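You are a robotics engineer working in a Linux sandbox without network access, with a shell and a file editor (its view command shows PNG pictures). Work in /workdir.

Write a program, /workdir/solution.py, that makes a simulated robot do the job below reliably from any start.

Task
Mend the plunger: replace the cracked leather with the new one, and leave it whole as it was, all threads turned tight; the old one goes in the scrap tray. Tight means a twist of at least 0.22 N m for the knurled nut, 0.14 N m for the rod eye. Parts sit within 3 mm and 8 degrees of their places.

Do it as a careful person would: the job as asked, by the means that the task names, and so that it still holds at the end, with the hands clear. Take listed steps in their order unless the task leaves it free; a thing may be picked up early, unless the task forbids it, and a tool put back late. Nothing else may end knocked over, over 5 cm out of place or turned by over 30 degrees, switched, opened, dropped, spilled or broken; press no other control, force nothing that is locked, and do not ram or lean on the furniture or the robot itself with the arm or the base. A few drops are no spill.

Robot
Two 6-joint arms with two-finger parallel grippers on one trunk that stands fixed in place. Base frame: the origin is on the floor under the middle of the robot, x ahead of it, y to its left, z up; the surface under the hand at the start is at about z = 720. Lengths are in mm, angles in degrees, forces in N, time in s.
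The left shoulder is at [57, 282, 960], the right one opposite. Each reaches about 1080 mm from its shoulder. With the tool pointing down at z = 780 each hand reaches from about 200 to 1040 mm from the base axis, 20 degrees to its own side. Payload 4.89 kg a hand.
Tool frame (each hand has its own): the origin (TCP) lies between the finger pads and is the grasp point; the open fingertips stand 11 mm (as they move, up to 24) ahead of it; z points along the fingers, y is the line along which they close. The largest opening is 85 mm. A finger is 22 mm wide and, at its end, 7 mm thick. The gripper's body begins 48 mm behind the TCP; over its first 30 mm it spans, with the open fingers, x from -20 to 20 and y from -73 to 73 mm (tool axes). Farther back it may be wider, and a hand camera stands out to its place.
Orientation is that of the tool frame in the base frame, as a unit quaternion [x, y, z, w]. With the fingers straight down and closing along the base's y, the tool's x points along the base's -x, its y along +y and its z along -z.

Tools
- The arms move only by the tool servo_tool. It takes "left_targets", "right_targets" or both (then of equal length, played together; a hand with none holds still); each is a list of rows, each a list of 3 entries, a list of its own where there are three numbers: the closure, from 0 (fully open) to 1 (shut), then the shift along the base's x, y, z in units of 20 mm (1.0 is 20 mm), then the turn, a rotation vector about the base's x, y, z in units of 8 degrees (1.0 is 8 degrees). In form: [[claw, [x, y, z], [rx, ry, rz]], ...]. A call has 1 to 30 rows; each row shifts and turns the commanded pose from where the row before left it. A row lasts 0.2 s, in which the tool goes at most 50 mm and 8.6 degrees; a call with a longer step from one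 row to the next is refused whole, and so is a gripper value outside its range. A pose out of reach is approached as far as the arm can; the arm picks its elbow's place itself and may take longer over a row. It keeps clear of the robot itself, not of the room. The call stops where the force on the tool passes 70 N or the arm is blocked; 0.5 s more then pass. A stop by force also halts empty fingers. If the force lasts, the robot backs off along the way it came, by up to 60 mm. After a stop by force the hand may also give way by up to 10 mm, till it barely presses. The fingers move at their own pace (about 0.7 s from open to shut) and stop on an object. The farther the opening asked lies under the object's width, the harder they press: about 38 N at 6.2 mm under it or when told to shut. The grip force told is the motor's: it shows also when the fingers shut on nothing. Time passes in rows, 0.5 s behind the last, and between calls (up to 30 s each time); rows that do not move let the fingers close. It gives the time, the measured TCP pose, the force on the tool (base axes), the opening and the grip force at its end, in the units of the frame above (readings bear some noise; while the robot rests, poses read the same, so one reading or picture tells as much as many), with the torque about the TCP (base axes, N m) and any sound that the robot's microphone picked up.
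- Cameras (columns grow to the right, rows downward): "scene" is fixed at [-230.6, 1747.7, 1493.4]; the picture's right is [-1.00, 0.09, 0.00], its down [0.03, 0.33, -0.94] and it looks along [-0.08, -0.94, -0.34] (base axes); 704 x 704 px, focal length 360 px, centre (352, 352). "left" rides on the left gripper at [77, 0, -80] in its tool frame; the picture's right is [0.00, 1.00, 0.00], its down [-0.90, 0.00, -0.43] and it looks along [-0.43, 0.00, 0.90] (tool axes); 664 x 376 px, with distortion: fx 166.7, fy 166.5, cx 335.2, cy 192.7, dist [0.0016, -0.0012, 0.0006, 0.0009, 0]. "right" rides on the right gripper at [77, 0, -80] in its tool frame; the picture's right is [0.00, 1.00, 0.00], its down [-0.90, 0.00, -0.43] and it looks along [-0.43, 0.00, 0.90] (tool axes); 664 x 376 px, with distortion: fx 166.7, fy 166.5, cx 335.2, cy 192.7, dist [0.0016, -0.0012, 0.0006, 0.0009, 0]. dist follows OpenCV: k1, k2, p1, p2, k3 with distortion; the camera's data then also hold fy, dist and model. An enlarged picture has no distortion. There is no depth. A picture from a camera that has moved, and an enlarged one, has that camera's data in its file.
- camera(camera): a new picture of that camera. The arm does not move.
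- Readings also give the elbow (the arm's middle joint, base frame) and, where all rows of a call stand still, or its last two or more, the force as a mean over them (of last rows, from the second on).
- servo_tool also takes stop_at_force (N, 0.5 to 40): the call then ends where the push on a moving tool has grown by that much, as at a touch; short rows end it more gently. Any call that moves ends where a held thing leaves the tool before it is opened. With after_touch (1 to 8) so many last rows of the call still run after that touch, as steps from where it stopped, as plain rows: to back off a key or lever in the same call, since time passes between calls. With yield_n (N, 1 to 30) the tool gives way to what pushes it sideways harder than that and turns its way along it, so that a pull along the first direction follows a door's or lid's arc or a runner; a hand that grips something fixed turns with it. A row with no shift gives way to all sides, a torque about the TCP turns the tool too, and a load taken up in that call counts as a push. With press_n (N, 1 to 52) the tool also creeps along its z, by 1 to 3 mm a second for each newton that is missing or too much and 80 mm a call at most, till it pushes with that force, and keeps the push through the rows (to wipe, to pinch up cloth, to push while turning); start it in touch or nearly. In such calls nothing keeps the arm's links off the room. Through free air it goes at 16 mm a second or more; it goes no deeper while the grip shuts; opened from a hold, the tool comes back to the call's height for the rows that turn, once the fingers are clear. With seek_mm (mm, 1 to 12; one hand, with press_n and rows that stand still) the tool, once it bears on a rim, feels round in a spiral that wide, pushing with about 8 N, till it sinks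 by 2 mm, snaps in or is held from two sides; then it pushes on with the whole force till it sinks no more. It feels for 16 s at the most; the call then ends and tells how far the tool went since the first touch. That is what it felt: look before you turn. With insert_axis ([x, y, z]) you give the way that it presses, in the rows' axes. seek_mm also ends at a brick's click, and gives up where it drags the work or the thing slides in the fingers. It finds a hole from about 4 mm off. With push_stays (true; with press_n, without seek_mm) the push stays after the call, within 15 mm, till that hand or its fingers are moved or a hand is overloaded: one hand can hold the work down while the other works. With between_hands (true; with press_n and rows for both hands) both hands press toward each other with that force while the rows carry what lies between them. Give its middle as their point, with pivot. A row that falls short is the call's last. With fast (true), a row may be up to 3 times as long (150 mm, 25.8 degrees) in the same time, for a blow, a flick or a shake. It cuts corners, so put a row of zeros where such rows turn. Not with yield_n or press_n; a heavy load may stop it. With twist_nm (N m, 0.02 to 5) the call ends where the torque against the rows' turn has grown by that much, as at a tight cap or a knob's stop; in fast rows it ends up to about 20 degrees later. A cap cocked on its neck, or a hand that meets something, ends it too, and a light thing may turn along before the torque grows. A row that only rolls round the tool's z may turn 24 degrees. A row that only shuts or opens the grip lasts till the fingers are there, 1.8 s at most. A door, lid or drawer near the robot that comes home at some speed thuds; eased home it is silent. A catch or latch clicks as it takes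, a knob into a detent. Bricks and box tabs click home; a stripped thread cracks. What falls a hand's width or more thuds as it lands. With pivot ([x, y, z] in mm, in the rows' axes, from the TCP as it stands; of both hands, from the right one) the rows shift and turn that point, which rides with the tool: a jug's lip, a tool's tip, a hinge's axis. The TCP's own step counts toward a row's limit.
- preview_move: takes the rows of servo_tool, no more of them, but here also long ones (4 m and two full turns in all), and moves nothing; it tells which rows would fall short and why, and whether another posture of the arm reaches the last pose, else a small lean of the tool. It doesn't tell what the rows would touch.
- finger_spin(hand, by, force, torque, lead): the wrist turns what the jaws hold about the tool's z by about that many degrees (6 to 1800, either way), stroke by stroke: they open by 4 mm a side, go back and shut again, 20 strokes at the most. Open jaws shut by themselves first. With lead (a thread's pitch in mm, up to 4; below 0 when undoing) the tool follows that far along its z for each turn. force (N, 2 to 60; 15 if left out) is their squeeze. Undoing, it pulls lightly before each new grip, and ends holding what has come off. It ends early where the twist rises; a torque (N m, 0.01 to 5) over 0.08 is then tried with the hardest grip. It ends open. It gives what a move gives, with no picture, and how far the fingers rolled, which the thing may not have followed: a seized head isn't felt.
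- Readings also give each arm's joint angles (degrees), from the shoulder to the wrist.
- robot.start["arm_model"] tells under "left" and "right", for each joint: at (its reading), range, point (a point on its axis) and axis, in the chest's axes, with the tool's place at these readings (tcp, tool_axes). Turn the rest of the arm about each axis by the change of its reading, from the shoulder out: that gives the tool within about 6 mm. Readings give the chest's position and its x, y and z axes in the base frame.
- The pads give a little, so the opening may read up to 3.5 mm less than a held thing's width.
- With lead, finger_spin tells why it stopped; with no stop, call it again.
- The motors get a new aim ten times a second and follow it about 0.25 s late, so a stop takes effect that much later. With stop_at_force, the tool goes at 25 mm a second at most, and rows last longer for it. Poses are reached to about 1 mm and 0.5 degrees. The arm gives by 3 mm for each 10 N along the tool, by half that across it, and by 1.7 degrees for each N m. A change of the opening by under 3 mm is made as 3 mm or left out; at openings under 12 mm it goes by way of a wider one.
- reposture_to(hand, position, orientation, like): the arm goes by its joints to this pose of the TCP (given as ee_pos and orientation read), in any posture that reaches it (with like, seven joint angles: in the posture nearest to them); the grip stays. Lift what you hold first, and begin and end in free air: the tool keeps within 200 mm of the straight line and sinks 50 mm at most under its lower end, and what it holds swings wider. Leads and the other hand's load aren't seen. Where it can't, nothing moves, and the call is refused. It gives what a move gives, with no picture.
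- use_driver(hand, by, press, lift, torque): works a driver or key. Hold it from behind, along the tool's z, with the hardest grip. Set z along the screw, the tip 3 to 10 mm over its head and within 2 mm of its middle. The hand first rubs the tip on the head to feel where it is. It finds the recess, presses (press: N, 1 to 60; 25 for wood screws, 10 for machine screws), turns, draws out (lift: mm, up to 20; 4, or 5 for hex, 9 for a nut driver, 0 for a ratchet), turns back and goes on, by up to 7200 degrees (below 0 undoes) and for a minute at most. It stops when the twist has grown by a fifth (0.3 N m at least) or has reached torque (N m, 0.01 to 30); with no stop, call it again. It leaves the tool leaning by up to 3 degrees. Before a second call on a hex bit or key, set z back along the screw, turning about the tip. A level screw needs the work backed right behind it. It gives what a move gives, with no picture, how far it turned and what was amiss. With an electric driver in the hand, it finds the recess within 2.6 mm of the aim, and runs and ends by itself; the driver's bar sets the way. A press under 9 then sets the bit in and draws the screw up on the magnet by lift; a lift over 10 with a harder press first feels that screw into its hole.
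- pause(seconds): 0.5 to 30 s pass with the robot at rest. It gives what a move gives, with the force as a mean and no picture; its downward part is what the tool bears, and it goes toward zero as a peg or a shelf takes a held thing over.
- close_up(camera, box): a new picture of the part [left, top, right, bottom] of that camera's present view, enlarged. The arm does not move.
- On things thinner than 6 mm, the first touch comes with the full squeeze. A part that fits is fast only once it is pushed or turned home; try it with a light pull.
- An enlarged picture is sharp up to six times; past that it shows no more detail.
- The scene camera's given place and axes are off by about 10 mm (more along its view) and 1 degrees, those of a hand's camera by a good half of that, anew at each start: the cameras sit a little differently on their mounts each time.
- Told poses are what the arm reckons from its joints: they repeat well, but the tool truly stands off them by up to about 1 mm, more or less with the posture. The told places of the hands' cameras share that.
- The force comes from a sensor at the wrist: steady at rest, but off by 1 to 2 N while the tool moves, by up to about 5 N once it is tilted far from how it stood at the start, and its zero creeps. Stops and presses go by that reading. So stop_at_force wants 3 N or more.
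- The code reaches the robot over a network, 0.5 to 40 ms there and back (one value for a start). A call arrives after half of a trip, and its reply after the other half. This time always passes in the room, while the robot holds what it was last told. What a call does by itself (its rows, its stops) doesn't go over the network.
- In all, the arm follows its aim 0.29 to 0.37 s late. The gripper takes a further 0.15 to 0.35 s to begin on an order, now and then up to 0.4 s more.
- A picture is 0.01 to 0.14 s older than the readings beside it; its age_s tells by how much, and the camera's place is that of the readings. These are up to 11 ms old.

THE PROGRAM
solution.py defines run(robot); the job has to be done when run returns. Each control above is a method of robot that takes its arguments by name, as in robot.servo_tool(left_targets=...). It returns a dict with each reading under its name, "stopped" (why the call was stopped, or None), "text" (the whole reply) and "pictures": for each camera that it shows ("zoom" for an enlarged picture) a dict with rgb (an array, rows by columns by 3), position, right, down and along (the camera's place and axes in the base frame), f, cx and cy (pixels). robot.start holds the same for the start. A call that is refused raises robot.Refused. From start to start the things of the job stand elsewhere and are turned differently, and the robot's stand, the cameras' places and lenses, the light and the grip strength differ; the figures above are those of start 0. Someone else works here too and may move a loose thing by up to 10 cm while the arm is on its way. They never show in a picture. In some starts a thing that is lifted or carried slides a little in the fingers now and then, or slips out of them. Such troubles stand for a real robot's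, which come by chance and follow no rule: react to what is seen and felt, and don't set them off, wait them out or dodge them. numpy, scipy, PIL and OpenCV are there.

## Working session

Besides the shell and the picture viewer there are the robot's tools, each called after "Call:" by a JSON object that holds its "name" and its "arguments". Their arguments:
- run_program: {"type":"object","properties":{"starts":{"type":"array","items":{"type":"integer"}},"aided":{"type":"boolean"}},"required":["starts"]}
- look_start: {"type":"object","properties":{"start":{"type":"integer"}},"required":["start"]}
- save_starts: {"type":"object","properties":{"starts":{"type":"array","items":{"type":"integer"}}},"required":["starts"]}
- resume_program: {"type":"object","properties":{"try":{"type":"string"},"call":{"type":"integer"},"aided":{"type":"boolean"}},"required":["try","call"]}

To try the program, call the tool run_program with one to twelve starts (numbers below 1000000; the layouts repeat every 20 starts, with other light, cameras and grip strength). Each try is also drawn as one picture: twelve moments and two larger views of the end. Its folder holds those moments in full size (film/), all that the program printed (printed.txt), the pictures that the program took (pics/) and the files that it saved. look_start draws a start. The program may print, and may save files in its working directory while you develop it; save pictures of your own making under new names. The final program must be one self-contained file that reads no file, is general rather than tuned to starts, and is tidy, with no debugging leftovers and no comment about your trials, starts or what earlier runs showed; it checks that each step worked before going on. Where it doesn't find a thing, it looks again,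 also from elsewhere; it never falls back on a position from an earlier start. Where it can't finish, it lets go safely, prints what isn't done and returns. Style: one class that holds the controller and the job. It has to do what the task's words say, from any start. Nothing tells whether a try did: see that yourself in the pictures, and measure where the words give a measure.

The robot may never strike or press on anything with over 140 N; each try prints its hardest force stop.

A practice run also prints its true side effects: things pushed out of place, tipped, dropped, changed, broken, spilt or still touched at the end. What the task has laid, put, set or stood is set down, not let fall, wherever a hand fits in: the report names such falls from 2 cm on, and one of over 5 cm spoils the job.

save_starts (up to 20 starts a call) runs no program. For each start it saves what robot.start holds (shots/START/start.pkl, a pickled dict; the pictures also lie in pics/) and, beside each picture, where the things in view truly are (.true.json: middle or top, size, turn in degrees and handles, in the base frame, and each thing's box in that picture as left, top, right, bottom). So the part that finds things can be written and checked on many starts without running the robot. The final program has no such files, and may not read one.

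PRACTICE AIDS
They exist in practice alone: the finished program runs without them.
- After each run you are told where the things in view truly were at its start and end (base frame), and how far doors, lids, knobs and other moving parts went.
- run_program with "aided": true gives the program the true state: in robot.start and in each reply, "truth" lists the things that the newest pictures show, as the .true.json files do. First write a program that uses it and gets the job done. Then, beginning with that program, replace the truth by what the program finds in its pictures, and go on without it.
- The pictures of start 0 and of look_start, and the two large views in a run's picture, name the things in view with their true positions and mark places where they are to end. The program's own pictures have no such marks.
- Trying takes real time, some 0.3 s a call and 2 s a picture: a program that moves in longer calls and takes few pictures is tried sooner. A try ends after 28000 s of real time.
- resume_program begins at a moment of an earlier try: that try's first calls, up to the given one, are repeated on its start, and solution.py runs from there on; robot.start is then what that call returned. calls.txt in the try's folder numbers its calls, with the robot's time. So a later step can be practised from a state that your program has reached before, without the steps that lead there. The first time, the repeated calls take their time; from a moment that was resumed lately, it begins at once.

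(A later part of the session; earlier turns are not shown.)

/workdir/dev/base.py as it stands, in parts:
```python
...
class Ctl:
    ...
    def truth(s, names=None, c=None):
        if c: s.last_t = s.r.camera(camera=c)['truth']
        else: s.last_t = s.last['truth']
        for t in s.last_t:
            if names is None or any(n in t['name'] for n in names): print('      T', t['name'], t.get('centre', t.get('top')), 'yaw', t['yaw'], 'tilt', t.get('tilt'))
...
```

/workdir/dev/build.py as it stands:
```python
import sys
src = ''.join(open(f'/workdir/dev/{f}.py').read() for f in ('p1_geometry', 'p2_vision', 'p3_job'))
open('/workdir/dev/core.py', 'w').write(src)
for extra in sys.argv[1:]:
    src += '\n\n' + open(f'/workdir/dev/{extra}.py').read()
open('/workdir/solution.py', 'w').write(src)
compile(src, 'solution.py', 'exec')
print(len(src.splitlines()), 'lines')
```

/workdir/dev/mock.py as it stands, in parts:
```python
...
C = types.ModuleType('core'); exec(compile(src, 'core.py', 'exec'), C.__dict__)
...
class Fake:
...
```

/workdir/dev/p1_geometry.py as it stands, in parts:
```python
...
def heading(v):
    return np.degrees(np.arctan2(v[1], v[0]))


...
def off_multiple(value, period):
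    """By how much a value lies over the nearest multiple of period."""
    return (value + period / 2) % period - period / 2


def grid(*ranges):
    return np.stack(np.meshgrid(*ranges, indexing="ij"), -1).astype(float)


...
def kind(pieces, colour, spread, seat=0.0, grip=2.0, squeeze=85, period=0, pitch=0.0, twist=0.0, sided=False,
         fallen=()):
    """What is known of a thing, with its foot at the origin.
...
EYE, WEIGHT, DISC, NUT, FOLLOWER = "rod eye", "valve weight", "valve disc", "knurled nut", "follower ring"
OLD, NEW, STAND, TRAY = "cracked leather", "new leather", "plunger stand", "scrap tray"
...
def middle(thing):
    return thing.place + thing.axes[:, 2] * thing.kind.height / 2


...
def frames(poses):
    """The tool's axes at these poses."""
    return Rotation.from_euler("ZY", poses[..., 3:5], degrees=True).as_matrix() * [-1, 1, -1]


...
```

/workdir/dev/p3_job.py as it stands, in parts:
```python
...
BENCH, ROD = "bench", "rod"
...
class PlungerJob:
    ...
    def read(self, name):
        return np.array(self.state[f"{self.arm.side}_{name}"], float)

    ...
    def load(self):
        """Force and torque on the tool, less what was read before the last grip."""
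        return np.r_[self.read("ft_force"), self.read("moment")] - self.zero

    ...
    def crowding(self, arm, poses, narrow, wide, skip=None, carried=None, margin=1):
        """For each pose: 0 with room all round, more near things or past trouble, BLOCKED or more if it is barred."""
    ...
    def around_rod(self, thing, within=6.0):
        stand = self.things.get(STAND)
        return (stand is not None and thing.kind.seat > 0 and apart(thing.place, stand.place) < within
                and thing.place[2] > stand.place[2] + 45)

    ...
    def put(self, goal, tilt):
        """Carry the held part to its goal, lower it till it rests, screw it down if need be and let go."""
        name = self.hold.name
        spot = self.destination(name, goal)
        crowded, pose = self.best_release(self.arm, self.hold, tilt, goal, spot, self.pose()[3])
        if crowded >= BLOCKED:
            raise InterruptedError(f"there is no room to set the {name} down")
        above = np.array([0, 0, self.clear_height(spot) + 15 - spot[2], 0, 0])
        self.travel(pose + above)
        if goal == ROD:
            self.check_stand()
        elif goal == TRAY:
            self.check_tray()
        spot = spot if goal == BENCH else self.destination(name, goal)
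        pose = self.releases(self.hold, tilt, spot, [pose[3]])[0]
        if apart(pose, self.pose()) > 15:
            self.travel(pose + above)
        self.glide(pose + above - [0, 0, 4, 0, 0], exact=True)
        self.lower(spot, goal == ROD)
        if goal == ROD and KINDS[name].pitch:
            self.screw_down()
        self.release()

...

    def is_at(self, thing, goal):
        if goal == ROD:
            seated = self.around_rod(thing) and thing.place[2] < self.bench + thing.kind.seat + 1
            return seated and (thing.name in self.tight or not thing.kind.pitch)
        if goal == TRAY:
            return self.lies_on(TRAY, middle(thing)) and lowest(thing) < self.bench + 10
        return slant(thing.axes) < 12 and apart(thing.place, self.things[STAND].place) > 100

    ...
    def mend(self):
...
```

```bash
cd /workdir && cat runs/026_start5914/printed.txt; tail -120 runs/026_start5914/calls.txt | awk '{printf "%s:%s:%s  ", $1,$2,$4} END {print ""}'; tail -60 runs/024_start201/log.txt | cut -c1-250
```

```text
Trying again: the follower ring does not go down to its place.
The knurled nut has taken a twist of 0.48 N m.
The rod eye has taken a twist of 0.36 N m.
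The plunger is mended, and the old leather lies in the scrap tray.
351:657.5:servo_tool  352:657.6:close_up  353:657.7:close_up  354:659.8:servo_tool  355:659.8:close_up  356:659.9:camera  357:661.3:servo_tool  358:661.4:close_up  359:662.3:servo_tool  360:665.8:servo_tool  361:667.8:servo_tool  362:669.0:servo_tool  363:670.5:servo_tool  364:673.2:servo_tool  365:673.2:close_up  366:674.2:servo_tool  367:676.7:servo_tool  368:678.5:servo_tool  369:682.0:servo_tool  370:683.7:servo_tool  371:684.8:servo_tool  372:688.3:servo_tool  373:689.4:servo_tool  374:690.5:servo_tool  375:694.0:servo_tool  376:696.1:servo_tool  377:697.4:servo_tool  378:700.9:servo_tool  379:702.2:servo_tool  380:702.2:close_up  381:702.3:close_up  382:702.6:close_up  383:702.7:camera  384:704.8:servo_tool  385:704.9:close_up  386:705.8:servo_tool  387:706.7:servo_tool  388:710.4:servo_tool  389:712.3:servo_tool  390:713.6:servo_tool  391:715.6:servo_tool  392:717.7:servo_tool  393:717.7:close_up  394:718.7:servo_tool  395:723.3:servo_tool  396:724.6:servo_tool  397:727.6:servo_tool  398:729.0:servo_tool  399:729.0:close_up  400:729.1:close_up  401:729.3:close_up  402:729.4:camera  403:731.5:servo_tool  404:731.5:close_up  405:732.5:servo_tool  406:735.6:servo_tool  407:736.9:servo_tool  408:738.1:servo_tool  409:739.8:servo_tool  410:742.9:servo_tool  411:742.9:close_up  412:743.9:servo_tool  413:746.5:servo_tool  414:747.4:servo_tool  415:748.2:servo_tool  416:749.1:servo_tool  417:752.2:servo_tool  418:753.1:servo_tool  419:754.6:servo_tool  420:755.5:servo_tool  421:757.2:servo_tool  422:759.5:servo_tool  423:760.4:servo_tool  424:761.9:servo_tool  425:765.3:servo_tool  426:767.2:servo_tool  427:770.9:servo_tool  428:771.8:servo_tool  429:773.3:servo_tool  430:777.0:servo_tool  431:778.9:servo_tool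  432:782.6:servo_tool  433:783.5:servo_tool  434:785.6:servo_tool  435:789.3:servo_tool  436:791.2:servo_tool  437:794.9:servo_tool  438:795.8:servo_tool  439:797.3:servo_tool  440:801.0:servo_tool  441:802.9:servo_tool  442:806.5:servo_tool  443:807.4:servo_tool  444:809.6:servo_tool  445:813.3:servo_tool  446:815.2:servo_tool  447:818.9:servo_tool  448:819.7:servo_tool  449:821.2:servo_tool  450:824.1:servo_tool  451:828.1:servo_tool  452:829.4:servo_tool  453:830.7:servo_tool  454:832.0:servo_tool  455:833.3:servo_tool  456:834.6:servo_tool  457:835.9:servo_tool  458:837.1:servo_tool  459:838.4:servo_tool  460:839.7:servo_tool  461:841.0:servo_tool  462:842.3:servo_tool  463:843.8:servo_tool  464:846.5:servo_tool  465:850.0:servo_tool  466:850.0:close_up  467:850.1:close_up  468:850.7:close_up  469:850.8:close_up  470:854.0:servo_tool  
 688.9     put>glide r 1 [-1.1, -0.1, -3.6, -0.1, -0.2, -0.0] -> [698.2, -67.6, 942.4, 88.1, 0.2] F [-0.2, -0.2, -0.7] M [0.03, -0.04, -0.01] op 11.9 41.6 H at [698.1, -68.1, 895.2] yaw None 
 691.2     lower>sink r 15 [0.0, 0.0, -36.2, 0.0, 0.0, 0.0] -> [699.5, -69.4, 917.2, 88.1, 0.4] F [2.9, -1.9, -2.1] M [-0.12, -0.03, -0.01] op 11.9 42.1 H at [699.5, -70.0, 870.0] yaw None stopped in row 9 (right hand): the force on the tool changed 
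 692.1     screw_down>start_thread r 1 [0.0, 0.0, -2.5, 0.0, 0.0, 0.0] -> [699.5, -69.4, 917.2, 88.1, 0.4] F [2.1, -2.8, 3.9] M [-0.1, 0.06, 0.0] op 11.9 41.8 H at [699.5, -70.0, 870.0] yaw None 
 695.1     start_thread>roll r 12 [0.0, 0.0, -0.4, 0.0, 0.0, -90.0] -> [699.3, -69.2, 916.8, -1.4, 0.3] F [-0.6, -2.7, 2.2] M [-0.23, 0.01, 0.01] op 11.9 41.8 H at [698.7, -69.4, 869.6] yaw None 
 695.9     screw_down>start_thread r 1 [0.0, 0.0, 2.5, 0.0, 0.0, 0.0] -> [699.3, -69.2, 916.8, -1.4, 0.3] F [-0.1, -2.4, -1.4] M [-0.22, -0.02, 0.0] op 11.9 41.5 H at [698.7, -69.4, 869.6] yaw None 
 697.3     start_thread>comes_free r 4 [0.0, 0.0, 4.0, 0.0, 0.0, 0.0] -> [699.3, -69.3, 916.8, -1.4, 0.3] F [1.8, -2.2, -9.4] M [-0.12, -0.06, 0.02] op 11.9 41.8 H at [698.7, -69.4, 869.6] yaw None 
 698.1     start_thread>comes_free r 1 [0.0, 0.0, -4.0, 0.0, 0.0, 0.0] -> [699.3, -69.2, 916.8, -1.4, 0.3] F [-0.2, -2.4, -1.6] M [-0.21, -0.02, 0.0] op 11.9 41.4 H at [698.7, -69.3, 869.6] yaw None 
 699.3     regrip>open_to r 1 [0.0, 0.0, 0.0, 0.0, 0.0, 0.0] -> [699.3, -68.3, 917.9, -1.5, 0.3] F [-0.3, 0.1, 0.1] M [-0.03, -0.07, -0.03] op 41.5 0.0 
 701.5     regrip>roll r 8 [0.0, 0.0, 0.0, 0.0, 0.0, 180.1] -> [699.0, -68.3, 917.6, 178.5, 0.3] F [0.0, 0.6, -0.4] M [-0.09, -0.01, -0.02] op 41.5 0.1 
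 702.3     regrip>glide r 1 [-0.4, -0.1, 1.5, -0.1, 0.3, 0.1] -> [698.9, -68.2, 918.9, 178.4, -0.2] F [-0.6, 0.7, -0.4] M [-0.11, -0.08, -0.02] op 41.5 0.1 
 703.7     grip>open_to r 1 [0.0, 0.0, 0.0, 0.0, 0.0, 0.0] -> [698.9, -68.9, 918.9, 178.4, -0.3] F [0.2, -3.4, 0.5] M [0.07, 0.12, 0.01] op 11.9 41.8 
 707.1     screw_down>roll r 14 [0.0, 0.0, -1.4, 0.0, 0.0, -328.1] -> [699.0, -69.3, 917.3, -149.3, -0.1] F [3.3, -2.7, 1.3] M [0.0, 0.04, 0.03] op 11.9 41.9 H at [698.8, -69.3, 869.0] yaw None 
 708.8     regrip>open_to r 1 [0.0, 0.0, 0.0, 0.0, 0.0, 0.0] -> [699.0, -69.4, 917.3, -149.4, -0.1] F [0.3, 0.3, 0.8] M [-0.02, 0.04, 0.0] op 41.5 0.0 
 712.4     regrip>roll r 15 [0.0, 0.0, 0.0, 0.0, 0.0, 335.6] -> [698.3, -68.4, 917.6, 186.1, -0.1] F [0.3, -0.5, 0.6] M [0.06, 0.04, -0.01] op 41.5 0.1 
 713.2     regrip>glide r 1 [0.3, 0.0, 0.2, 0.1, -0.1, 0.2] -> [698.2, -68.4, 917.6, 186.1, -0.2] F [0.3, -0.6, 0.7] M [0.08, 0.04, 0.0] op 41.5 0.0 
 715.2     grip>open_to r 1 [0.0, 0.0, 0.0, 0.0, 0.0, 0.0] -> [698.6, -69.4, 917.4, 186.0, -0.1] F [0.3, -2.5, 0.3] M [-0.06, 0.03, -0.02] op 11.9 41.9 
 718.9     screw_down>roll r 15 [0.0, 0.0, -1.4, 0.0, 0.0, -335.8] -> [698.8, -69.5, 916.1, -149.9, -0.2] F [0.1, -2.7, 0.5] M [-0.05, 0.09, 0.02] op 11.9 41.7 H at [698.7, -69.4, 868.0] yaw None 
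 720.1     regrip>open_to r 1 [0.0, 0.0, 0.0, 0.0, 0.0, 0.0] -> [698.9, -68.4, 916.2, -149.4, -0.3] F [0.4, 0.3, -0.3] M [-0.03, 0.05, 0.0] op 41.5 0.0 
 723.7     regrip>roll r 15 [0.0, 0.0, 0.0, 0.0, 0.0, 335.6] -> [698.7, -68.5, 916.3, 186.3, -0.1] F [0.2, 0.4, -0.1] M [-0.05, 0.03, 0.02] op 41.5 0.1 
 724.5     regrip>glide r 1 [-0.1, 0.1, -0.1, 0.1, -0.1, -0.1] -> [698.7, -68.4, 916.6, 186.0, -0.0] F [0.1, 0.7, 0.2] M [-0.09, 0.01, 0.01] op 41.5 0.0 
 726.5     grip>open_to r 1 [0.0, 0.0, 0.0, 0.0, 0.0, 0.0] -> [698.6, -69.3, 916.5, 186.0, -0.1] F [-0.3, -2.9, -0.8] M [0.02, 0.06, -0.03] op 11.9 41.6 
 730.1     screw_down>roll r 15 [0.0, 0.0, -1.4, 0.0, 0.0, -335.7] -> [698.7, -69.8, 915.2, -149.8, 0.0] F [-0.3, -3.8, -0.3] M [0.09, 0.06, 0.02] op 11.9 41.8 H at [698.8, -69.6, 866.5] yaw None 
 731.5     regrip>open_to r 1 [0.0, 0.0, 0.0, 0.0, 0.0, 0.0] -> [698.8, -68.4, 914.9, -149.8, 0.0] F [0.2, -0.9, -1.0] M [0.12, 0.02, -0.01] op 41.5 0.0 
 735.3     regrip>roll r 15 [0.0, 0.0, 0.0, 0.0, 0.0, 335.9] -> [698.7, -68.5, 914.3, 186.1, 0.0] F [-0.1, -0.4, -0.4] M [0.05, -0.01, -0.01] op 41.5 0.1 
 736.1     regrip>glide r 1 [-0.1, 0.1, 0.5, -0.1, -0.0, -0.0] -> [698.7, -68.6, 915.3, 186.1, 0.0] F [0.0, 0.4, -0.5] M [-0.05, 0.0, 0.0] op 41.5 0.0 
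 737.6     grip>open_to r 1 [0.0, 0.0, 0.0, 0.0, 0.0, 0.0] -> [698.7, -69.3, 915.6, 186.1, 0.0] F [-0.1, -3.6, 1.0] M [0.05, 0.02, -0.03] op 11.9 41.8 
 741.2     screw_down>roll r 15 [0.0, 0.0, -1.4, 0.0, 0.0, -335.9] -> [698.8, -69.6, 914.1, -149.7, 0.0] F [-1.1, -4.2, 3.8] M [0.12, -0.03, 0.03] op 11.9 42.2 H at [698.8, -69.5, 864.8] yaw None 
 742.8     regrip>open_to r 1 [0.0, 0.0, 0.0, 0.0, 0.0, 0.0] -> [698.8, -69.7, 914.1, -150.0, 0.0] F [0.0, -0.8, 0.6] M [0.11, 0.01, 0.01] op 42.9 0.0 
 746.5     regrip>roll r 15 [0.0, 0.0, 0.0, 0.0, 0.0, 336.3] -> [698.7, -68.0, 913.5, 186.7, 0.1] F [-0.2, -0.8, 0.5] M [0.11, -0.03, 0.0] op 42.9 0.0 
 747.3     regrip>glide r 1 [-0.1, -0.4, -0.2, 0.1, 0.1, -0.4] -> [698.5, -68.1, 913.8, 186.4, -0.0] F [0.2, -0.8, 0.5] M [0.1, 0.03, 0.0] op 42.3 0.0 
 749.3     grip>open_to r 1 [0.0, 0.0, 0.0, 0.0, 0.0, 0.0] -> [698.5, -69.2, 913.7, 186.3, -0.0] F [-0.9, -2.3, 0.4] M [-0.08, 0.0, -0.03] op 11.9 41.6 
 752.9     screw_down>roll r 15 [0.0, 0.0, -1.4, 0.0, 0.0, -336.1] -> [698.6, -69.5, 912.3, -150.1, -0.1] F [-0.9, -2.3, -0.7] M [-0.05, 0.0, 0.03] op 11.9 41.4 H at [698.6, -69.3, 863.4] yaw None 
 754.1     regrip>open_to r 1 [0.0, 0.0, 0.0, 0.0, 0.0, 0.0] -> [698.8, -68.5, 912.4, -150.2, -0.1] F [0.0, 0.4, 0.2] M [-0.04, -0.01, 0.0] op 41.5 0.0 
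 757.7     regrip>roll r 15 [0.0, 0.0, 0.0, 0.0, 0.0, 336.4] -> [698.8, -68.6, 912.3, 186.7, 0.1] F [-0.8, 0.1, 0.3] M [-0.02, -0.12, 0.0] op 41.5 0.1 
 758.5     regrip>glide r 1 [-0.2, 0.2, -0.6, -0.3, 0.1, -0.4] -> [698.7, -68.5, 911.3, 186.0, -0.0] F [-0.4, 0.0, 0.1] M [0.0, -0.05, -0.01] op 41.5 0.0 
 760.5     grip>open_to r 1 [0.0, 0.0, 0.0, 0.0, 0.0, 0.0] -> [698.8, -69.0, 911.2, 186.0, -0.0] F [0.6, -2.6, -0.3] M [0.02, 0.0, -0.03] op 11.9 41.7 
 763.1     screw_down>roll r 10 [0.0, 0.0, -1.0, 0.0, 0.0, -233.3] -> [699.6, -69.1, 910.1, -47.1, -0.2] F [2.7, -4.7, -0.2] M [0.01, 0.07, 0.03] op 11.9 41.7 H at [699.7, -69.4, 862.2] yaw None 
 766.1     screw_down>roll r 26 [0.0, 0.0, -0.3, 0.0, 0.0, -75.0] -> [699.4, -69.2, 909.9, -76.6, -0.2] F [0.5, -0.7, -0.6] M [0.0, 0.01, -0.14] op 11.9 41.9 H at [699.3, -69.6, 862.0] yaw None stopped in row 11 (right hand): the torque grew by the a
 767.3     tighten>roll r 3 [0.0, 0.0, 0.0, 0.0, 0.0, -3.0] -> [699.4, -69.2, 909.9, -79.0, -0.2] F [0.6, -0.3, 0.4] M [0.0, 0.05, 0.15] op 11.9 42.1 H at [699.3, -69.6, 862.0] yaw None 
 768.5     tighten>roll r 3 [0.0, 0.0, 0.0, 0.0, 0.0, -1.5] -> [699.4, -69.2, 909.9, -80.3, -0.2] F [0.4, 0.0, -0.7] M [-0.02, 0.05, 0.17] op 11.9 41.8 H at [699.3, -69.6, 862.0] yaw None 
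 769.7     tighten>roll r 3 [0.0, 0.0, 0.0, 0.0, 0.0, -1.5] -> [699.4, -69.3, 909.9, -81.8, -0.2] F [-0.1, -0.6, -0.6] M [0.06, -0.01, 0.18] op 11.9 41.9 H at [699.3, -69.7, 862.0] yaw None 
 770.9     tighten>roll r 3 [0.0, 0.0, 0.0, 0.0, 0.0, -1.5] -> [699.4, -69.3, 909.9, -83.4, -0.2] F [0.0, -0.1, -0.3] M [-0.01, -0.01, 0.19] op 11.9 41.9 H at [699.3, -69.7, 862.0] yaw None 
 772.1     tighten>roll r 3 [0.0, 0.0, 0.0, 0.0, 0.0, -1.5] -> [699.4, -69.3, 909.9, -84.6, -0.2] F [0.1, -0.2, 0.0] M [0.01, 0.01, 0.19] op 11.9 41.9 H at [699.3, -69.7, 862.0] yaw None 
 773.3     tighten>roll r 3 [0.0, 0.0, 0.0, 0.0, 0.0, -1.5] -> [699.4, -69.3, 909.9, -86.5, -0.2] F [0.0, 0.2, 0.2] M [-0.03, -0.01, 0.22] op 11.9 41.4 H at [699.2, -69.6, 862.0] yaw None 
 774.5     tighten>roll r 3 [0.0, 0.0, 0.0, 0.0, 0.0, -1.5] -> [699.4, -69.3, 909.9, -87.9, -0.2] F [0.3, 0.4, -0.4] M [-0.08, 0.03, 0.25] op 11.9 42.0 H at [699.2, -69.6, 862.0] yaw None 
 775.7     tighten>roll r 3 [0.0, 0.0, 0.0, 0.0, 0.0, -1.5] -> [699.4, -69.3, 909.9, -89.4, -0.2] F [0.7, 0.1, -0.2] M [-0.03, 0.09, 0.24] op 11.9 41.6 H at [699.2, -69.6, 862.0] yaw None 
 776.9     tighten>roll r 3 [0.0, 0.0, 0.0, 0.0, 0.0, -1.5] -> [699.4, -69.3, 909.9, -90.8, -0.2] F [0.4, -0.7, -0.2] M [0.07, 0.04, 0.24] op 11.9 41.2 H at [699.2, -69.6, 862.0] yaw None 
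 778.1     tighten>roll r 3 [0.0, 0.0, 0.0, 0.0, 0.0, -1.5] -> [699.4, -69.3, 909.9, -92.4, -0.2] F [-0.1, 0.3, 0.1] M [-0.06, -0.02, 0.25] op 11.9 41.9 H at [699.2, -69.6, 862.0] yaw None 
 779.3     tighten>roll r 3 [0.0, 0.0, 0.0, 0.0, 0.0, -1.5] -> [699.4, -69.3, 909.9, -93.6, -0.2] F [0.7, 0.0, -0.5] M [-0.03, 0.07, 0.26] op 11.9 41.9 H at [699.1, -69.6, 862.0] yaw None 
 780.5     tighten>roll r 3 [0.0, 0.0, 0.0, 0.0, 0.0, -1.5] -> [699.4, -69.2, 909.9, -94.2, -0.2] F [0.7, -0.3, -0.7] M [0.0, 0.07, 0.85] op 12.5 42.2 H at [699.2, -69.5, 862.0] yaw None 
 781.8     release>open_to r 1 [0.0, 0.0, 0.0, 0.0, 0.0, 0.0] -> [699.4, -69.2, 909.9, -95.7, -0.2] F [0.0, -0.4, -0.4] M [0.06, 0.0, 0.0] op 25.5 0.2 
 784.4     release>rise r 10 [0.0, 0.0, 48.1, 0.0, 0.0, 0.0] -> [699.2, -69.5, 958.0, -95.7, -0.2] F [0.2, 0.1, -0.8] M [0.0, 0.02, 0.0] op 25.5 0.0 
 784.4 RELEASED rod eye at [699.2, -69.5, 862.0]
 787.6     travel>glide r 13 [-85.0, 0.6, -20.9, -15.1, -13.8, 95.7] -> [614.9, -69.3, 938.3, 0.1, -23.4] F [-0.1, -0.8, -0.6] M [0.14, 0.01, -0.02] op 85.3 0.1 
 787.6   guess plunger stand #73 n 1 score [0.64] colour 0.98 at [697.1, -68.5, 720.0] OK cpu 0.1
 787.6   guess rod eye #74 n 12 score [0.82, 0.82, 0.82] colour 0.89 at [698.5, -68.1, 861.8] OK cpu 0.5
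 787.6   guess scrap tray #75 n 1 score [0.61] colour 0.91 at [788.8, 271.5, 720.0] OK cpu 0.1
 787.6   guess cracked leather #76 n 1 score [0.73] colour 0.66 at [788.9, 274.9, 724.0] OK cpu 0.1
 791.0     travel>glide r 9 [-184.9, -260.7, 211.7, 0.1, 23.4, -0.1] -> [430.0, -330.3, 1148.5, -0.0, 0.2] F [0.6, 0.7, 0.1] M [-0.11, 0.08, -0.01] op 85.3 0.1 
 791.0 END
```

```bash
cd /workdir && for s in 206 214 217; do grep -n -B3 -A0 "start_thread" runs/024_start$s/log.txt | tail -14 | cut -c1-235; echo; done; python3 - <<'EOF'
import pickle,glob,numpy as np
for r in sorted(glob.glob('/workdir/runs/028_*')):
    for f in sorted(glob.glob(r+'/view_*.pkl'))[::-1]:
        d=pickle.load(open(f,'rb')); p,a=d['things']['rod eye']
        if p[2]>800: print(r[-9:], round(np.degrees(np.arctan2(a[1,0],a[0,0])),1), d['truth']['rod eye']['yaw']); break
EOF
```

```text
271: 489.6     screw_down>start_thread r 1 [0.0, 0.0, -2.5, 0.0, 0.0, 0.0] -> [648.2, 30.5, 846.1, 0.1, 0.2] F [-0.7, -0.1, 4.6] M [-0.09, 0.08, 0.0] op 34.4 41.3 H at [648.8, 30.6, 821.2] yaw None 
272: 492.7     start_thread>roll r 12 [0.0, 0.0, -0.5, 0.0, 0.0, -90.0] -> [649.5, 31.9, 845.6, -90.0, 0.3] F [0.0, 2.3, 3.5] M [-0.02, 0.0, 0.03] op 34.4 41.4 H at [649.5, 31.4, 820.7] yaw None 
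273: 493.5     screw_down>start_thread r 1 [0.0, 0.0, 2.5, 0.0, 0.0, 0.0] -> [649.5, 31.9, 845.6, -90.1, 0.3] F [4.3, 3.8, -3.0] M [0.03, 0.01, 0.03] op 34.4 41.4 H at [649.5, 31.4, 820.7] yaw None 
274: 495.0     start_thread>comes_free r 4 [0.0, 0.0, 4.0, 0.0, 0.0, 0.0] -> [649.5, 31.9, 845.6, -90.2, 0.3] F [6.2, 4.9, -11.1] M [0.08, -0.03, 0.0] op 34.4 40.8 H at [649.5, 31.4, 820.7] yaw None 
275: 495.9     start_thread>comes_free r 1 [0.0, 0.0, -4.0, 0.0, 0.0, 0.0] -> [649.5, 31.9, 845.6, -90.2, 0.4] F [4.0, 3.8, -2.4] M [0.01, 0.08, 0.0] op 34.4 41.6 H at [649.5, 31.4, 820.7] yaw None 
--
378- 671.4   guess plunger stand #74 n 1 score [0.73] colour 0.88 at [649.1, 29.6, 720.0] OK cpu 0.1
379- 672.5     put>glide r 1 [-1.0, -1.4, -4.8, 0.0, -0.0, 0.0] -> [648.7, 29.8, 942.6, 90.2, 0.2] F [0.3, 0.3, -1.3] M [-0.05, 0.04, -0.01] op 12.0 41.8 H at [648.6, 29.9, 895.2] yaw None 
380- 674.5     lower>sink r 15 [0.0, 0.0, -36.2, 0.0, 0.0, 0.0] -> [649.0, 29.0, 919.1, 90.2, 0.2] F [1.9, 0.3, -2.7] M [-0.05, -0.15, -0.02] op 12.0 41.6 H at [649.0, 29.0, 871.7] yaw None stopped in row 8 (right hand): the force on t
381: 675.4     screw_down>start_thread r 1 [0.0, 0.0, -2.5, 0.0, 0.0, 0.0] -> [648.9, 29.0, 919.1, 90.2, 0.1] F [3.0, -0.5, 0.5] M [0.05, -0.08, -0.02] op 12.0 41.4 H at [649.0, 29.1, 871.7] yaw None 
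382: 678.4     start_thread>roll r 12 [0.0, 0.0, -0.4, 0.0, 0.0, -90.0] -> [648.4, 30.4, 918.8, 0.3, 0.1] F [0.7, 0.0, 2.2] M [0.02, -0.01, 0.02] op 12.0 41.8 H at [648.5, 30.3, 871.4] yaw None 
383: 679.3     screw_down>start_thread r 1 [0.0, 0.0, 2.5, 0.0, 0.0, 0.0] -> [648.4, 30.4, 918.8, 0.3, 0.1] F [2.1, 3.2, -3.7] M [0.05, -0.06, -0.02] op 12.0 41.7 H at [648.5, 30.4, 871.4] yaw None 
384: 680.8     start_thread>comes_free r 4 [0.0, 0.0, 4.0, 0.0, 0.0, 0.0] -> [648.5, 30.4, 918.9, 0.3, 0.1] F [3.1, 1.9, -11.5] M [0.05, -0.12, -0.01] op 12.0 42.0 H at [648.6, 30.4, 871.5] yaw None 
385: 681.6     start_thread>comes_free r 1 [0.0, 0.0, -4.0, 0.0, 0.0, 0.0] -> [648.5, 30.4, 918.9, 0.3, 0.1] F [2.3, 3.2, -3.8] M [0.06, 0.01, -0.02] op 12.0 41.8 H at [648.6, 30.4, 871.5] yaw None 

295: 528.7     screw_down>start_thread r 1 [0.0, 0.0, -2.5, 0.0, 0.0, 0.0] -> [749.9, 69.3, 846.0, 0.1, -0.3] F [2.3, 4.4, -0.6] M [0.11, -0.1, -0.02] op 33.1 39.5 H at [750.1, 69.3, 821.4] yaw None 
296: 531.7     start_thread>roll r 12 [0.0, 0.0, -0.5, 0.0, 0.0, -90.0] -> [749.6, 69.6, 845.1, -89.6, -0.2] F [-0.5, 3.6, -0.8] M [0.0, -0.09, 0.02] op 33.1 39.8 H at [749.6, 69.5, 820.5] yaw None 
297: 532.6     screw_down>start_thread r 1 [0.0, 0.0, 2.5, 0.0, 0.0, 0.0] -> [749.6, 69.6, 845.1, -89.7, -0.2] F [0.2, 3.9, -4.0] M [0.06, -0.14, 0.03] op 33.1 39.5 H at [749.6, 69.5, 820.5] yaw None 
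298: 534.0     start_thread>comes_free r 4 [0.0, 0.0, 4.0, 0.0, 0.0, 0.0] -> [749.6, 69.6, 845.1, -89.6, -0.2] F [2.0, 5.0, -11.2] M [0.1, -0.21, 0.04] op 33.1 39.5 H at [749.6, 69.5, 820.5] yaw None 
299: 534.9     start_thread>comes_free r 1 [0.0, 0.0, -4.0, 0.0, 0.0, 0.0] -> [749.6, 69.5, 845.1, -89.7, -0.2] F [0.7, 3.9, -5.9] M [0.12, -0.16, 0.02] op 33.1 40.1 H at [749.6, 69.4, 820.5] yaw None 
--
420- 738.0     put>glide r 1 [-0.4, -0.3, -3.7, -0.1, -0.1, -0.1] -> [749.2, 69.0, 942.3, 89.4, 0.3] F [0.0, -0.5, -1.3] M [0.09, 0.01, -0.02] op 12.0 39.8 H at [749.1, 68.9, 894.9] yaw None 
421- 738.9     glide>glide r 1 [0.8, 0.0, 0.1, -0.0, -0.2, -0.1] -> [750.5, 68.8, 942.2, 89.4, 0.2] F [-0.3, -0.5, -1.6] M [0.05, -0.04, -0.02] op 12.0 39.5 H at [750.8, 68.9, 894.8] yaw None 
422- 741.4     lower>sink r 17 [0.0, 0.0, -35.7, 0.0, 0.0, 0.0] -> [749.7, 69.7, 918.6, 89.4, 0.2] F [-0.5, 2.1, -2.3] M [0.09, 0.05, -0.01] op 12.0 40.1 H at [750.0, 69.8, 871.2] yaw None stopped in row 10 (right hand): the force on t
423: 742.2     screw_down>start_thread r 1 [0.0, 0.0, -2.5, 0.0, 0.0, 0.0] -> [749.7, 69.7, 918.6, 89.4, 0.2] F [-3.0, 1.6, 1.7] M [0.08, 0.12, -0.02] op 12.0 39.6 H at [749.8, 69.8, 871.2] yaw None 
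424: 745.3     start_thread>roll r 12 [0.0, 0.0, -0.4, 0.0, 0.0, -90.0] -> [749.7, 69.8, 918.2, -0.5, 0.2] F [-4.6, 0.7, 0.5] M [0.07, -0.02, 0.0] op 12.0 39.5 H at [749.7, 69.6, 870.8] yaw None 
425: 746.1     screw_down>start_thread r 1 [0.0, 0.0, 2.5, 0.0, 0.0, 0.0] -> [749.7, 69.8, 918.2, -0.5, 0.2] F [-4.3, 0.9, -4.4] M [0.11, -0.1, 0.0] op 12.0 39.6 H at [749.7, 69.6, 870.8] yaw None 
426: 747.6     start_thread>comes_free r 4 [0.0, 0.0, 4.0, 0.0, 0.0, 0.0] -> [749.8, 69.8, 918.2, -0.5, 0.3] F [-3.3, 1.6, -11.6] M [0.16, -0.16, -0.01] op 12.0 39.4 H at [749.7, 69.6, 870.8] yaw None 
427: 748.4     start_thread>comes_free r 1 [0.0, 0.0, -4.0, 0.0, 0.0, 0.0] -> [749.8, 69.8, 918.2, -0.5, 0.3] F [-3.9, 0.8, -4.7] M [0.16, -0.05, -0.02] op 12.0 39.4 H at [749.7, 69.6, 870.8] yaw None 

273: 492.8     screw_down>start_thread r 1 [0.0, 0.0, -2.5, 0.0, 0.0, 0.0] -> [649.3, -19.8, 845.3, 0.2, -0.6] F [2.9, 0.4, 3.8] M [-0.06, 0.14, 0.03] op 34.3 39.6 H at [649.3, -19.8, 820.8] yaw None 
274: 495.9     start_thread>roll r 12 [0.0, 0.0, -0.5, 0.0, 0.0, -90.0] -> [649.6, -19.3, 844.8, -89.6, -0.6] F [3.0, 0.3, 3.6] M [-0.02, 0.2, 0.04] op 34.3 40.2 H at [649.7, -19.3, 820.3] yaw None 
275: 496.8     screw_down>start_thread r 1 [0.0, 0.0, 2.5, 0.0, 0.0, 0.0] -> [649.6, -19.3, 844.8, -89.7, -0.6] F [4.3, 1.0, -2.9] M [0.04, 0.11, 0.04] op 34.3 39.9 H at [649.7, -19.3, 820.3] yaw None 
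276: 498.2     start_thread>comes_free r 4 [0.0, 0.0, 4.0, 0.0, 0.0, 0.0] -> [649.6, -19.3, 844.8, -89.7, -0.6] F [6.1, 2.1, -11.3] M [0.07, 0.01, 0.04] op 34.3 39.1 H at [649.7, -19.3, 820.3] yaw None 
277: 499.1     start_thread>comes_free r 1 [0.0, 0.0, -4.0, 0.0, 0.0, 0.0] -> [649.6, -19.3, 844.8, -89.7, -0.6] F [4.3, 1.2, -3.0] M [0.02, 0.1, 0.05] op 34.3 39.8 H at [649.7, -19.3, 820.3] yaw None 
--
379- 674.7   guess plunger stand #74 n 1 score [0.75] colour 0.86 at [649.4, -20.1, 720.0] OK cpu 0.1
380- 675.6     put>glide r 1 [0.2, 0.1, -3.3, -0.3, -0.2, -0.2] -> [648.9, -20.0, 942.0, 89.8, 0.1] F [0.6, -0.3, -2.0] M [0.06, 0.07, -0.02] op 11.9 39.6 H at [648.7, -19.6, 895.3] yaw None 
381- 677.9     lower>sink r 15 [0.0, 0.0, -36.2, 0.0, 0.0, 0.0] -> [649.6, -20.6, 917.9, 89.7, 0.6] F [1.7, 0.2, -2.7] M [-0.08, 0.16, -0.01] op 11.9 39.7 H at [649.4, -20.6, 871.2] yaw None stopped in row 9 (right hand): the force on 
382: 678.8     screw_down>start_thread r 1 [0.0, 0.0, -2.5, 0.0, 0.0, 0.0] -> [649.6, -20.5, 917.9, 89.7, 0.7] F [-0.3, -3.3, 3.2] M [-0.1, 0.18, 0.0] op 11.9 39.4 H at [649.5, -20.7, 871.2] yaw None 
383: 682.1     start_thread>roll r 12 [0.0, 0.0, -0.4, 0.0, 0.0, -90.0] -> [648.5, -19.8, 917.6, -0.2, 0.7] F [-2.5, -1.2, 3.6] M [-0.1, 0.26, 0.02] op 11.9 39.9 H at [648.4, -19.8, 870.9] yaw None 
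384: 683.0     screw_down>start_thread r 1 [0.0, 0.0, 2.5, 0.0, 0.0, 0.0] -> [648.5, -19.8, 917.6, -0.3, 0.7] F [-2.5, -0.8, -2.0] M [-0.05, 0.17, 0.03] op 11.9 39.3 H at [648.4, -19.8, 870.9] yaw None 
385: 684.5     start_thread>comes_free r 4 [0.0, 0.0, 4.0, 0.0, 0.0, 0.0] -> [648.5, -19.8, 917.6, -0.3, 0.6] F [-2.4, -0.1, -11.8] M [0.01, 0.15, 0.01] op 11.9 40.1 H at [648.5, -19.8, 870.9] yaw None 
386: 685.4     start_thread>comes_free r 1 [0.0, 0.0, -4.0, 0.0, 0.0, 0.0] -> [648.4, -19.8, 917.6, -0.3, 0.6] F [-3.9, -0.8, -3.9] M [-0.04, 0.25, 0.02] op 11.9 39.9 H at [648.4, -19.8, 870.9] yaw None 

_start443 179.9 90.0
_start454 179.2 90.0
start5101 -0.4 -90.0
start5303 -0.7 90.0
start5608 -0.1 -90.0
start5914 -0.7 90.0
start7014 -1.6 90.0
start7103 -0.4 90.0
```

```bash
cd /workdir && python3 - <<'EOF'
p='dev/p3_job.py'; s=open(p).read()
old=s[s.index("    def is_at(self, thing, goal):"):s.index("        if goal == TRAY:\n            return self.lies_on")]
new='''    def is_at(self, thing, goal):
        """Whether a part is at its goal; on the rod that means seated, tight, and the eye facing as it did."""
        if goal == ROD:
            seated = self.around_rod(thing) and thing.place[2] < self.bench + thing.kind.seat + 1
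            askew = thing.name == EYE and abs(off_multiple(heading(thing.axes[:, 0]) - self.ring_heading, 180)) > 6
            return seated and not askew and (thing.name in self.tight or not thing.kind.pitch)
'''
s=s.replace(old,new); open(p,'w').write(s)
EOF
cat > dev/askew.py <<'EOF'
class Askew(Dev):
    done = False
    def put(self, goal, tilt):
        if goal == ROD and self.hold.name == EYE and not self.done:
            self.done = True; self.ring_heading -= 14
            try: return super().put(goal, tilt)
            finally: self.ring_heading += 14
        return super().put(goal, tilt)
    def is_at(self, thing, goal):
        r = super().is_at(thing, goal)
        if thing.name == EYE: log("IS_AT", goal, r, "heading", round(heading(thing.axes[:, 0]), 1), self.ring_heading, self.truth.get(EYE, {}).get("yaw"))
        return r
    def destination(self, name, goal):
        r = super().destination(name, goal); log("DEST", name, goal, _f(r)); return r
def run(robot):
    job = Askew(robot)
    try: job.mend()
    except Exception: _tb.print_exc(file=_sys.stdout)
    log("END")
EOF
python3 dev/build.py; (python3 dev/mock.py 0 3 14 2 > /tmp/a.txt 2>&1 & SLIP=0.15 MOVE=0.3 python3 dev/mock.py 23 34 9 > /tmp/b.txt 2>&1; wait); cut -c1-200 /tmp/a.txt /tmp/b.txt; python3 dev/build.py hooks askew
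```

```text
1369 lines
The knurled nut has taken a twist of 0.68 N m.
The rod eye has taken a twist of 0.57 N m.
The plunger is mended, and the old leather lies in the scrap tray.
START 0 ok t 653 calls 324 pics 97 ring -1 real 35
The knurled nut has taken a twist of 0.65 N m.
The rod eye has taken a twist of 0.57 N m.
The plunger is mended, and the old leather lies in the scrap tray.
START 3 ok t 661 calls 325 pics 89 ring 179 real 29
The knurled nut has taken a twist of 0.67 N m.
The rod eye has taken a twist of 0.58 N m.
The plunger is mended, and the old leather lies in the scrap tray.
START 14 ok t 662 calls 326 pics 97 ring 178 real 35
The knurled nut has taken a twist of 0.65 N m.
The rod eye has taken a twist of 0.57 N m.
The plunger is mended, and the old leather lies in the scrap tray.
START 2 ok t 662 calls 326 pics 107 ring -2 real 41
   [mock 20] MOVED new leather [712. 283. 730.]
   [mock 105] SLIP rod eye to [614.  77. 736.] slant 83
Trying again: the rod eye slipped out of the fingers.
   [mock 279] SLIP knurled nut to [710.  22. 761.] slant 90
Trying again: the knurled nut slipped out of the fingers.
   [mock 294] MOVED rod eye [620.   7. 720.]
   [mock 296] MOVED rod eye [576.   0. 720.]
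   [mock 304] SLIP knurled nut to [719. -41. 736.] slant 142
Trying again: the knurled nut slipped out of the fingers.
   [mock 350] MOVED valve disc [465. -28. 720.]
   [mock 385] MOVED valve weight [583. -70. 720.]
Giving up: the knurled nut is nowhere to be seen. Not done: knurled nut to the bench; follower ring to the bench; cracked leather to the scrap tray; new leather to the rod; follower ring to the rod; k
START 23 FAILED t 418 calls 193 pics 171 ring 165 real 55
   [mock 289] SLIP follower ring to [470.  36. 743.] slant 90
Trying again: the follower ring slipped out of the fingers.
   [mock 403] SLIP follower ring to [523.  69. 735.] slant 0
Trying again: the follower ring slipped out of the fingers.
   [mock 428] SLIP cracked leather to [ 701. -113.  730.] slant 0
Trying again: the cracked leather slipped out of the fingers.
   [mock 434] MOVED valve weight [ 635. -106.  720.]
   [mock 450] MOVED rod eye [613.  70. 720.]
   [mock 457] MOVED valve disc [535. -17. 720.]
   [mock 495] MOVED rod eye [603.  58. 720.]
Giving up: the cracked leather is nowhere to be seen. Not done: cracked leather to the scrap tray; new leather to the rod; follower ring to the rod; knurled nut to the rod; valve disc to the rod; valv
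START 34 FAILED t 505 calls 251 pics 132 ring 90 real 51
   [mock 362] MOVED rod eye [ 457. -171.  720.]
The knurled nut has taken a twist of 0.65 N m.
Trying again: the valve weight slipped out of the fingers.
The rod eye has taken a twist of 0.58 N m.
The plunger is mended, and the old leather lies in the scrap tray.
START 9 ok t 658 calls 327 pics 110 ring -2 real 44
1474 lines
```

```bash
cd /workdir && V=2 SLIP=0.15 MOVE=0.3 python3 dev/mock.py 34 > /tmp/b.txt 2>&1; n=$(grep -n "SLIP cracked" /tmp/b.txt | cut -d: -f1); sed -n "$((n-6)),$((n+70))p" /tmp/b.txt | cut -c1-150; grep -n "MOVED\|SLIP" /tmp/b.txt
```

```text
      match cracked leather 0.1 [ 0.   0.  63.1] 0
      match cracked leather 0.07 [-0.   0.  74.9] 0
      match cracked leather 0.07 [-0.   0.  75.1] 0
      match cracked leather 0.08 [ -0.    0.  101.3] 0
  412 plan cracked leather scrap tray ('right', np.float64(0.31), 0, -35, -35)
      match plunger stand 0.84 [0.1 0.  0. ] 0
   [mock 428] SLIP cracked leather to [ 701. -113.  730.] slant 0
Trying again: the cracked leather slipped out of the fingers.
      match scrap tray 0.75 [0.1 0.1 0. ] 0
      match cracked leather 0.81 [-0. -0.  0.] 0
      match cracked leather 0.26 [-17.2  -0.4  29. ] 90
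      match cracked leather 0.29 [-20.2  -6.4  29. ] 90
      match cracked leather 0.24 [-17.1 -10.8  29. ] 90
      match cracked leather 0.27 [ 7.3 11.5 29. ] 90
      match cracked leather 0.34 [ 6.9  9.3 29. ] 90
      match cracked leather 0.28 [  0.2 -13.5  29. ] 90
      match cracked leather 0.3 [-2.5 -2.7 29. ] 90
      match cracked leather 0.28 [ 0.2 -2.9 29. ] 90
      match cracked leather 0.27 [-0.   2.7 29. ] 90
      match cracked leather 0.27 [-2.9  1.8 29. ] 90
      match cracked leather 0.27 [-0.4 12.6 29. ] 90
      match cracked leather 0.39 [ 5.3 24.5 29. ] 90
      match cracked leather 0.36 [-8.  24.6 29. ] 90
      match cracked leather 0.27 [-17.    9.1  29. ] 90
      match cracked leather 0.31 [-20.6   5.2  29. ] 90
      match cracked leather 0.37 [ 0.9  0.  22. ] 176
   [mock 434] MOVED valve weight [ 635. -106.  720.]
      match cracked leather 0.78 [-0.2 -0.   0. ] 0
      match cracked leather 0.29 [-7.6 -0.6 29. ] 90
      match cracked leather 0.23 [-7.2 -1.4 29. ] 90
      match cracked leather 0.07 [ 33.4 -41.1  29. ] 90
      match cracked leather 0.23 [  3.4 -29.5  29. ] 90
      match cracked leather 0.16 [ 16.4 -49.2  29. ] 90
      match cracked leather 0.29 [  7.2 -14.5  29. ] 90
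      match cracked leather 0.28 [  9.4 -10.6  29. ] 90
      match cracked leather 0.27 [12.5 -1.7 29. ] 90
      match cracked leather 0.23 [12.   1.1 29. ] 90
      match cracked leather 0.28 [ 6.7  8.9 29. ] 90
      match cracked leather 0.15 [  7.  -18.7  29. ] 90
      match cracked leather 0.22 [ 11.3 -10.6  29. ] 90
      match cracked leather 0.09 [ 12.6 -25.4  29. ] 90
      match cracked leather 0.26 [-5.7 -0.8 29. ] 90
      match cracked leather 0.31 [-7.7 -0.2 29. ] 90
      match cracked leather 0.39 [ 2.4 -0.1 20. ] 180
      match cracked leather 0.79 [ 0. -0.  0.] 0
      match cracked leather 0.23 [-14.2   0.1  29. ] 90
      match cracked leather 0.18 [-47.8  -6.5  29. ] 90
      match cracked leather 0.28 [-24.2 -16.1  29. ] 90
      match cracked leather 0.16 [-54.5  12.   29. ] 90
      match cracked leather 0.22 [  2.9 -12.   29. ] 90
      match cracked leather 0.27 [ 1.8 -6.6 29. ] 90
      match cracked leather 0.23 [ 1.4 -7.7 29. ] 90
      match cracked leather 0.2 [-2.5 -7.8 29. ] 90
      match cracked leather 0.15 [-25.2 -10.3  29. ] 90
      match cracked leather 0.3 [-16.7   5.4  29. ] 90
      match cracked leather 0.08 [-42.3  37.5  29. ] 90
      match cracked leather 0.24 [ 2.3  7.8 29. ] 90
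      match cracked leather 0.25 [-1.3  4.2 29. ] 90
      match cracked leather 0.22 [-12.9  14.3  29. ] 90
      match cracked leather 0.22 [-7.8  0.8 29. ] 90
      match cracked leather 0.37 [-0.7  1.2 21.3] 176
      match cracked leather 0.73 [0. 0. 0.] 0
      match cracked leather 0.19 [-13.6 -10.1  29. ] 90
      match cracked leather 0.23 [-26.3  -9.4  29. ] 90
      match cracked leather 0.18 [-14.7 -13.5  29. ] 90
      match cracked leather 0.19 [ -4.8 -19.6  29. ] 90
      match cracked leather 0.22 [  4.3 -27.1  29. ] 90
      match cracked leather 0.15 [ 16.6 -34.   29. ] 90
      match cracked leather 0.23 [-16.   -6.3  29. ] 90
      match cracked leather 0.27 [ 22.7 -18.8  29. ] 90
      match cracked leather 0.19 [-5.8 -1.1 29. ] 90
      match cracked leather 0.18 [-1.6  3.5 29. ] 90
      match cracked leather 0.24 [ 4.3  3.9 29. ] 90
      match cracked leather 0.2 [-0.1 -3.2 29. ] 90
      match cracked leather 0.18 [ 6.6 -4.3 29. ] 90
      match cracked leather 0.25 [-47.3 -35.2  29. ] 90
      match cracked leather 0.25 [  4.2 -12.   29. ] 90
215:   [mock 289] SLIP follower ring to [470.  36. 743.] slant 90
256:   [mock 403] SLIP follower ring to [523.  69. 735.] slant 0
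291:   [mock 428] SLIP cracked leather to [ 701. -113.  730.] slant 0
311:   [mock 434] MOVED valve weight [ 635. -106.  720.]
363:   [mock 450] MOVED rod eye [613.  70. 720.]
483:   [mock 457] MOVED valve disc [535. -17. 720.]
654:   [mock 495] MOVED rod eye [603.  58. 720.]
```

```bash
cd /workdir && cat > dev/t26.py <<'EOF'
import sys; sys.path.insert(0, '/workdir/dev')
from mock import *
class J(C.PlungerJob):
    def confirm(s, found):
        if found.name == C.OLD:
            poses = C.grid([0], [0], [0], np.arange(-180, 181, 20), [-5]).reshape(-1, 5)
            poses[:, :3] = C.middle(found) - C.frames(poses) @ (s.arm.camera_place + 240 * s.arm.camera_axes[:, 2])
            print('remembered at', s.things[C.OLD].place.round(), 'least cost with it', s.crowding(s.arm, poses, 85, 85).min().round(1), 'without', s.crowding(s.arm, poses, 85, 85, C.OLD).min().round(1)); sys.exit()
        return super().confirm(found)
J(Fake(14, 34, .15, .3)).mend()
EOF
python3 dev/t26.py | tail -2
```

```text
Trying again: the cracked leather slipped out of the fingers.
remembered at [ 703. -118.  906.] least cost with it 51.1 without 0.0
```

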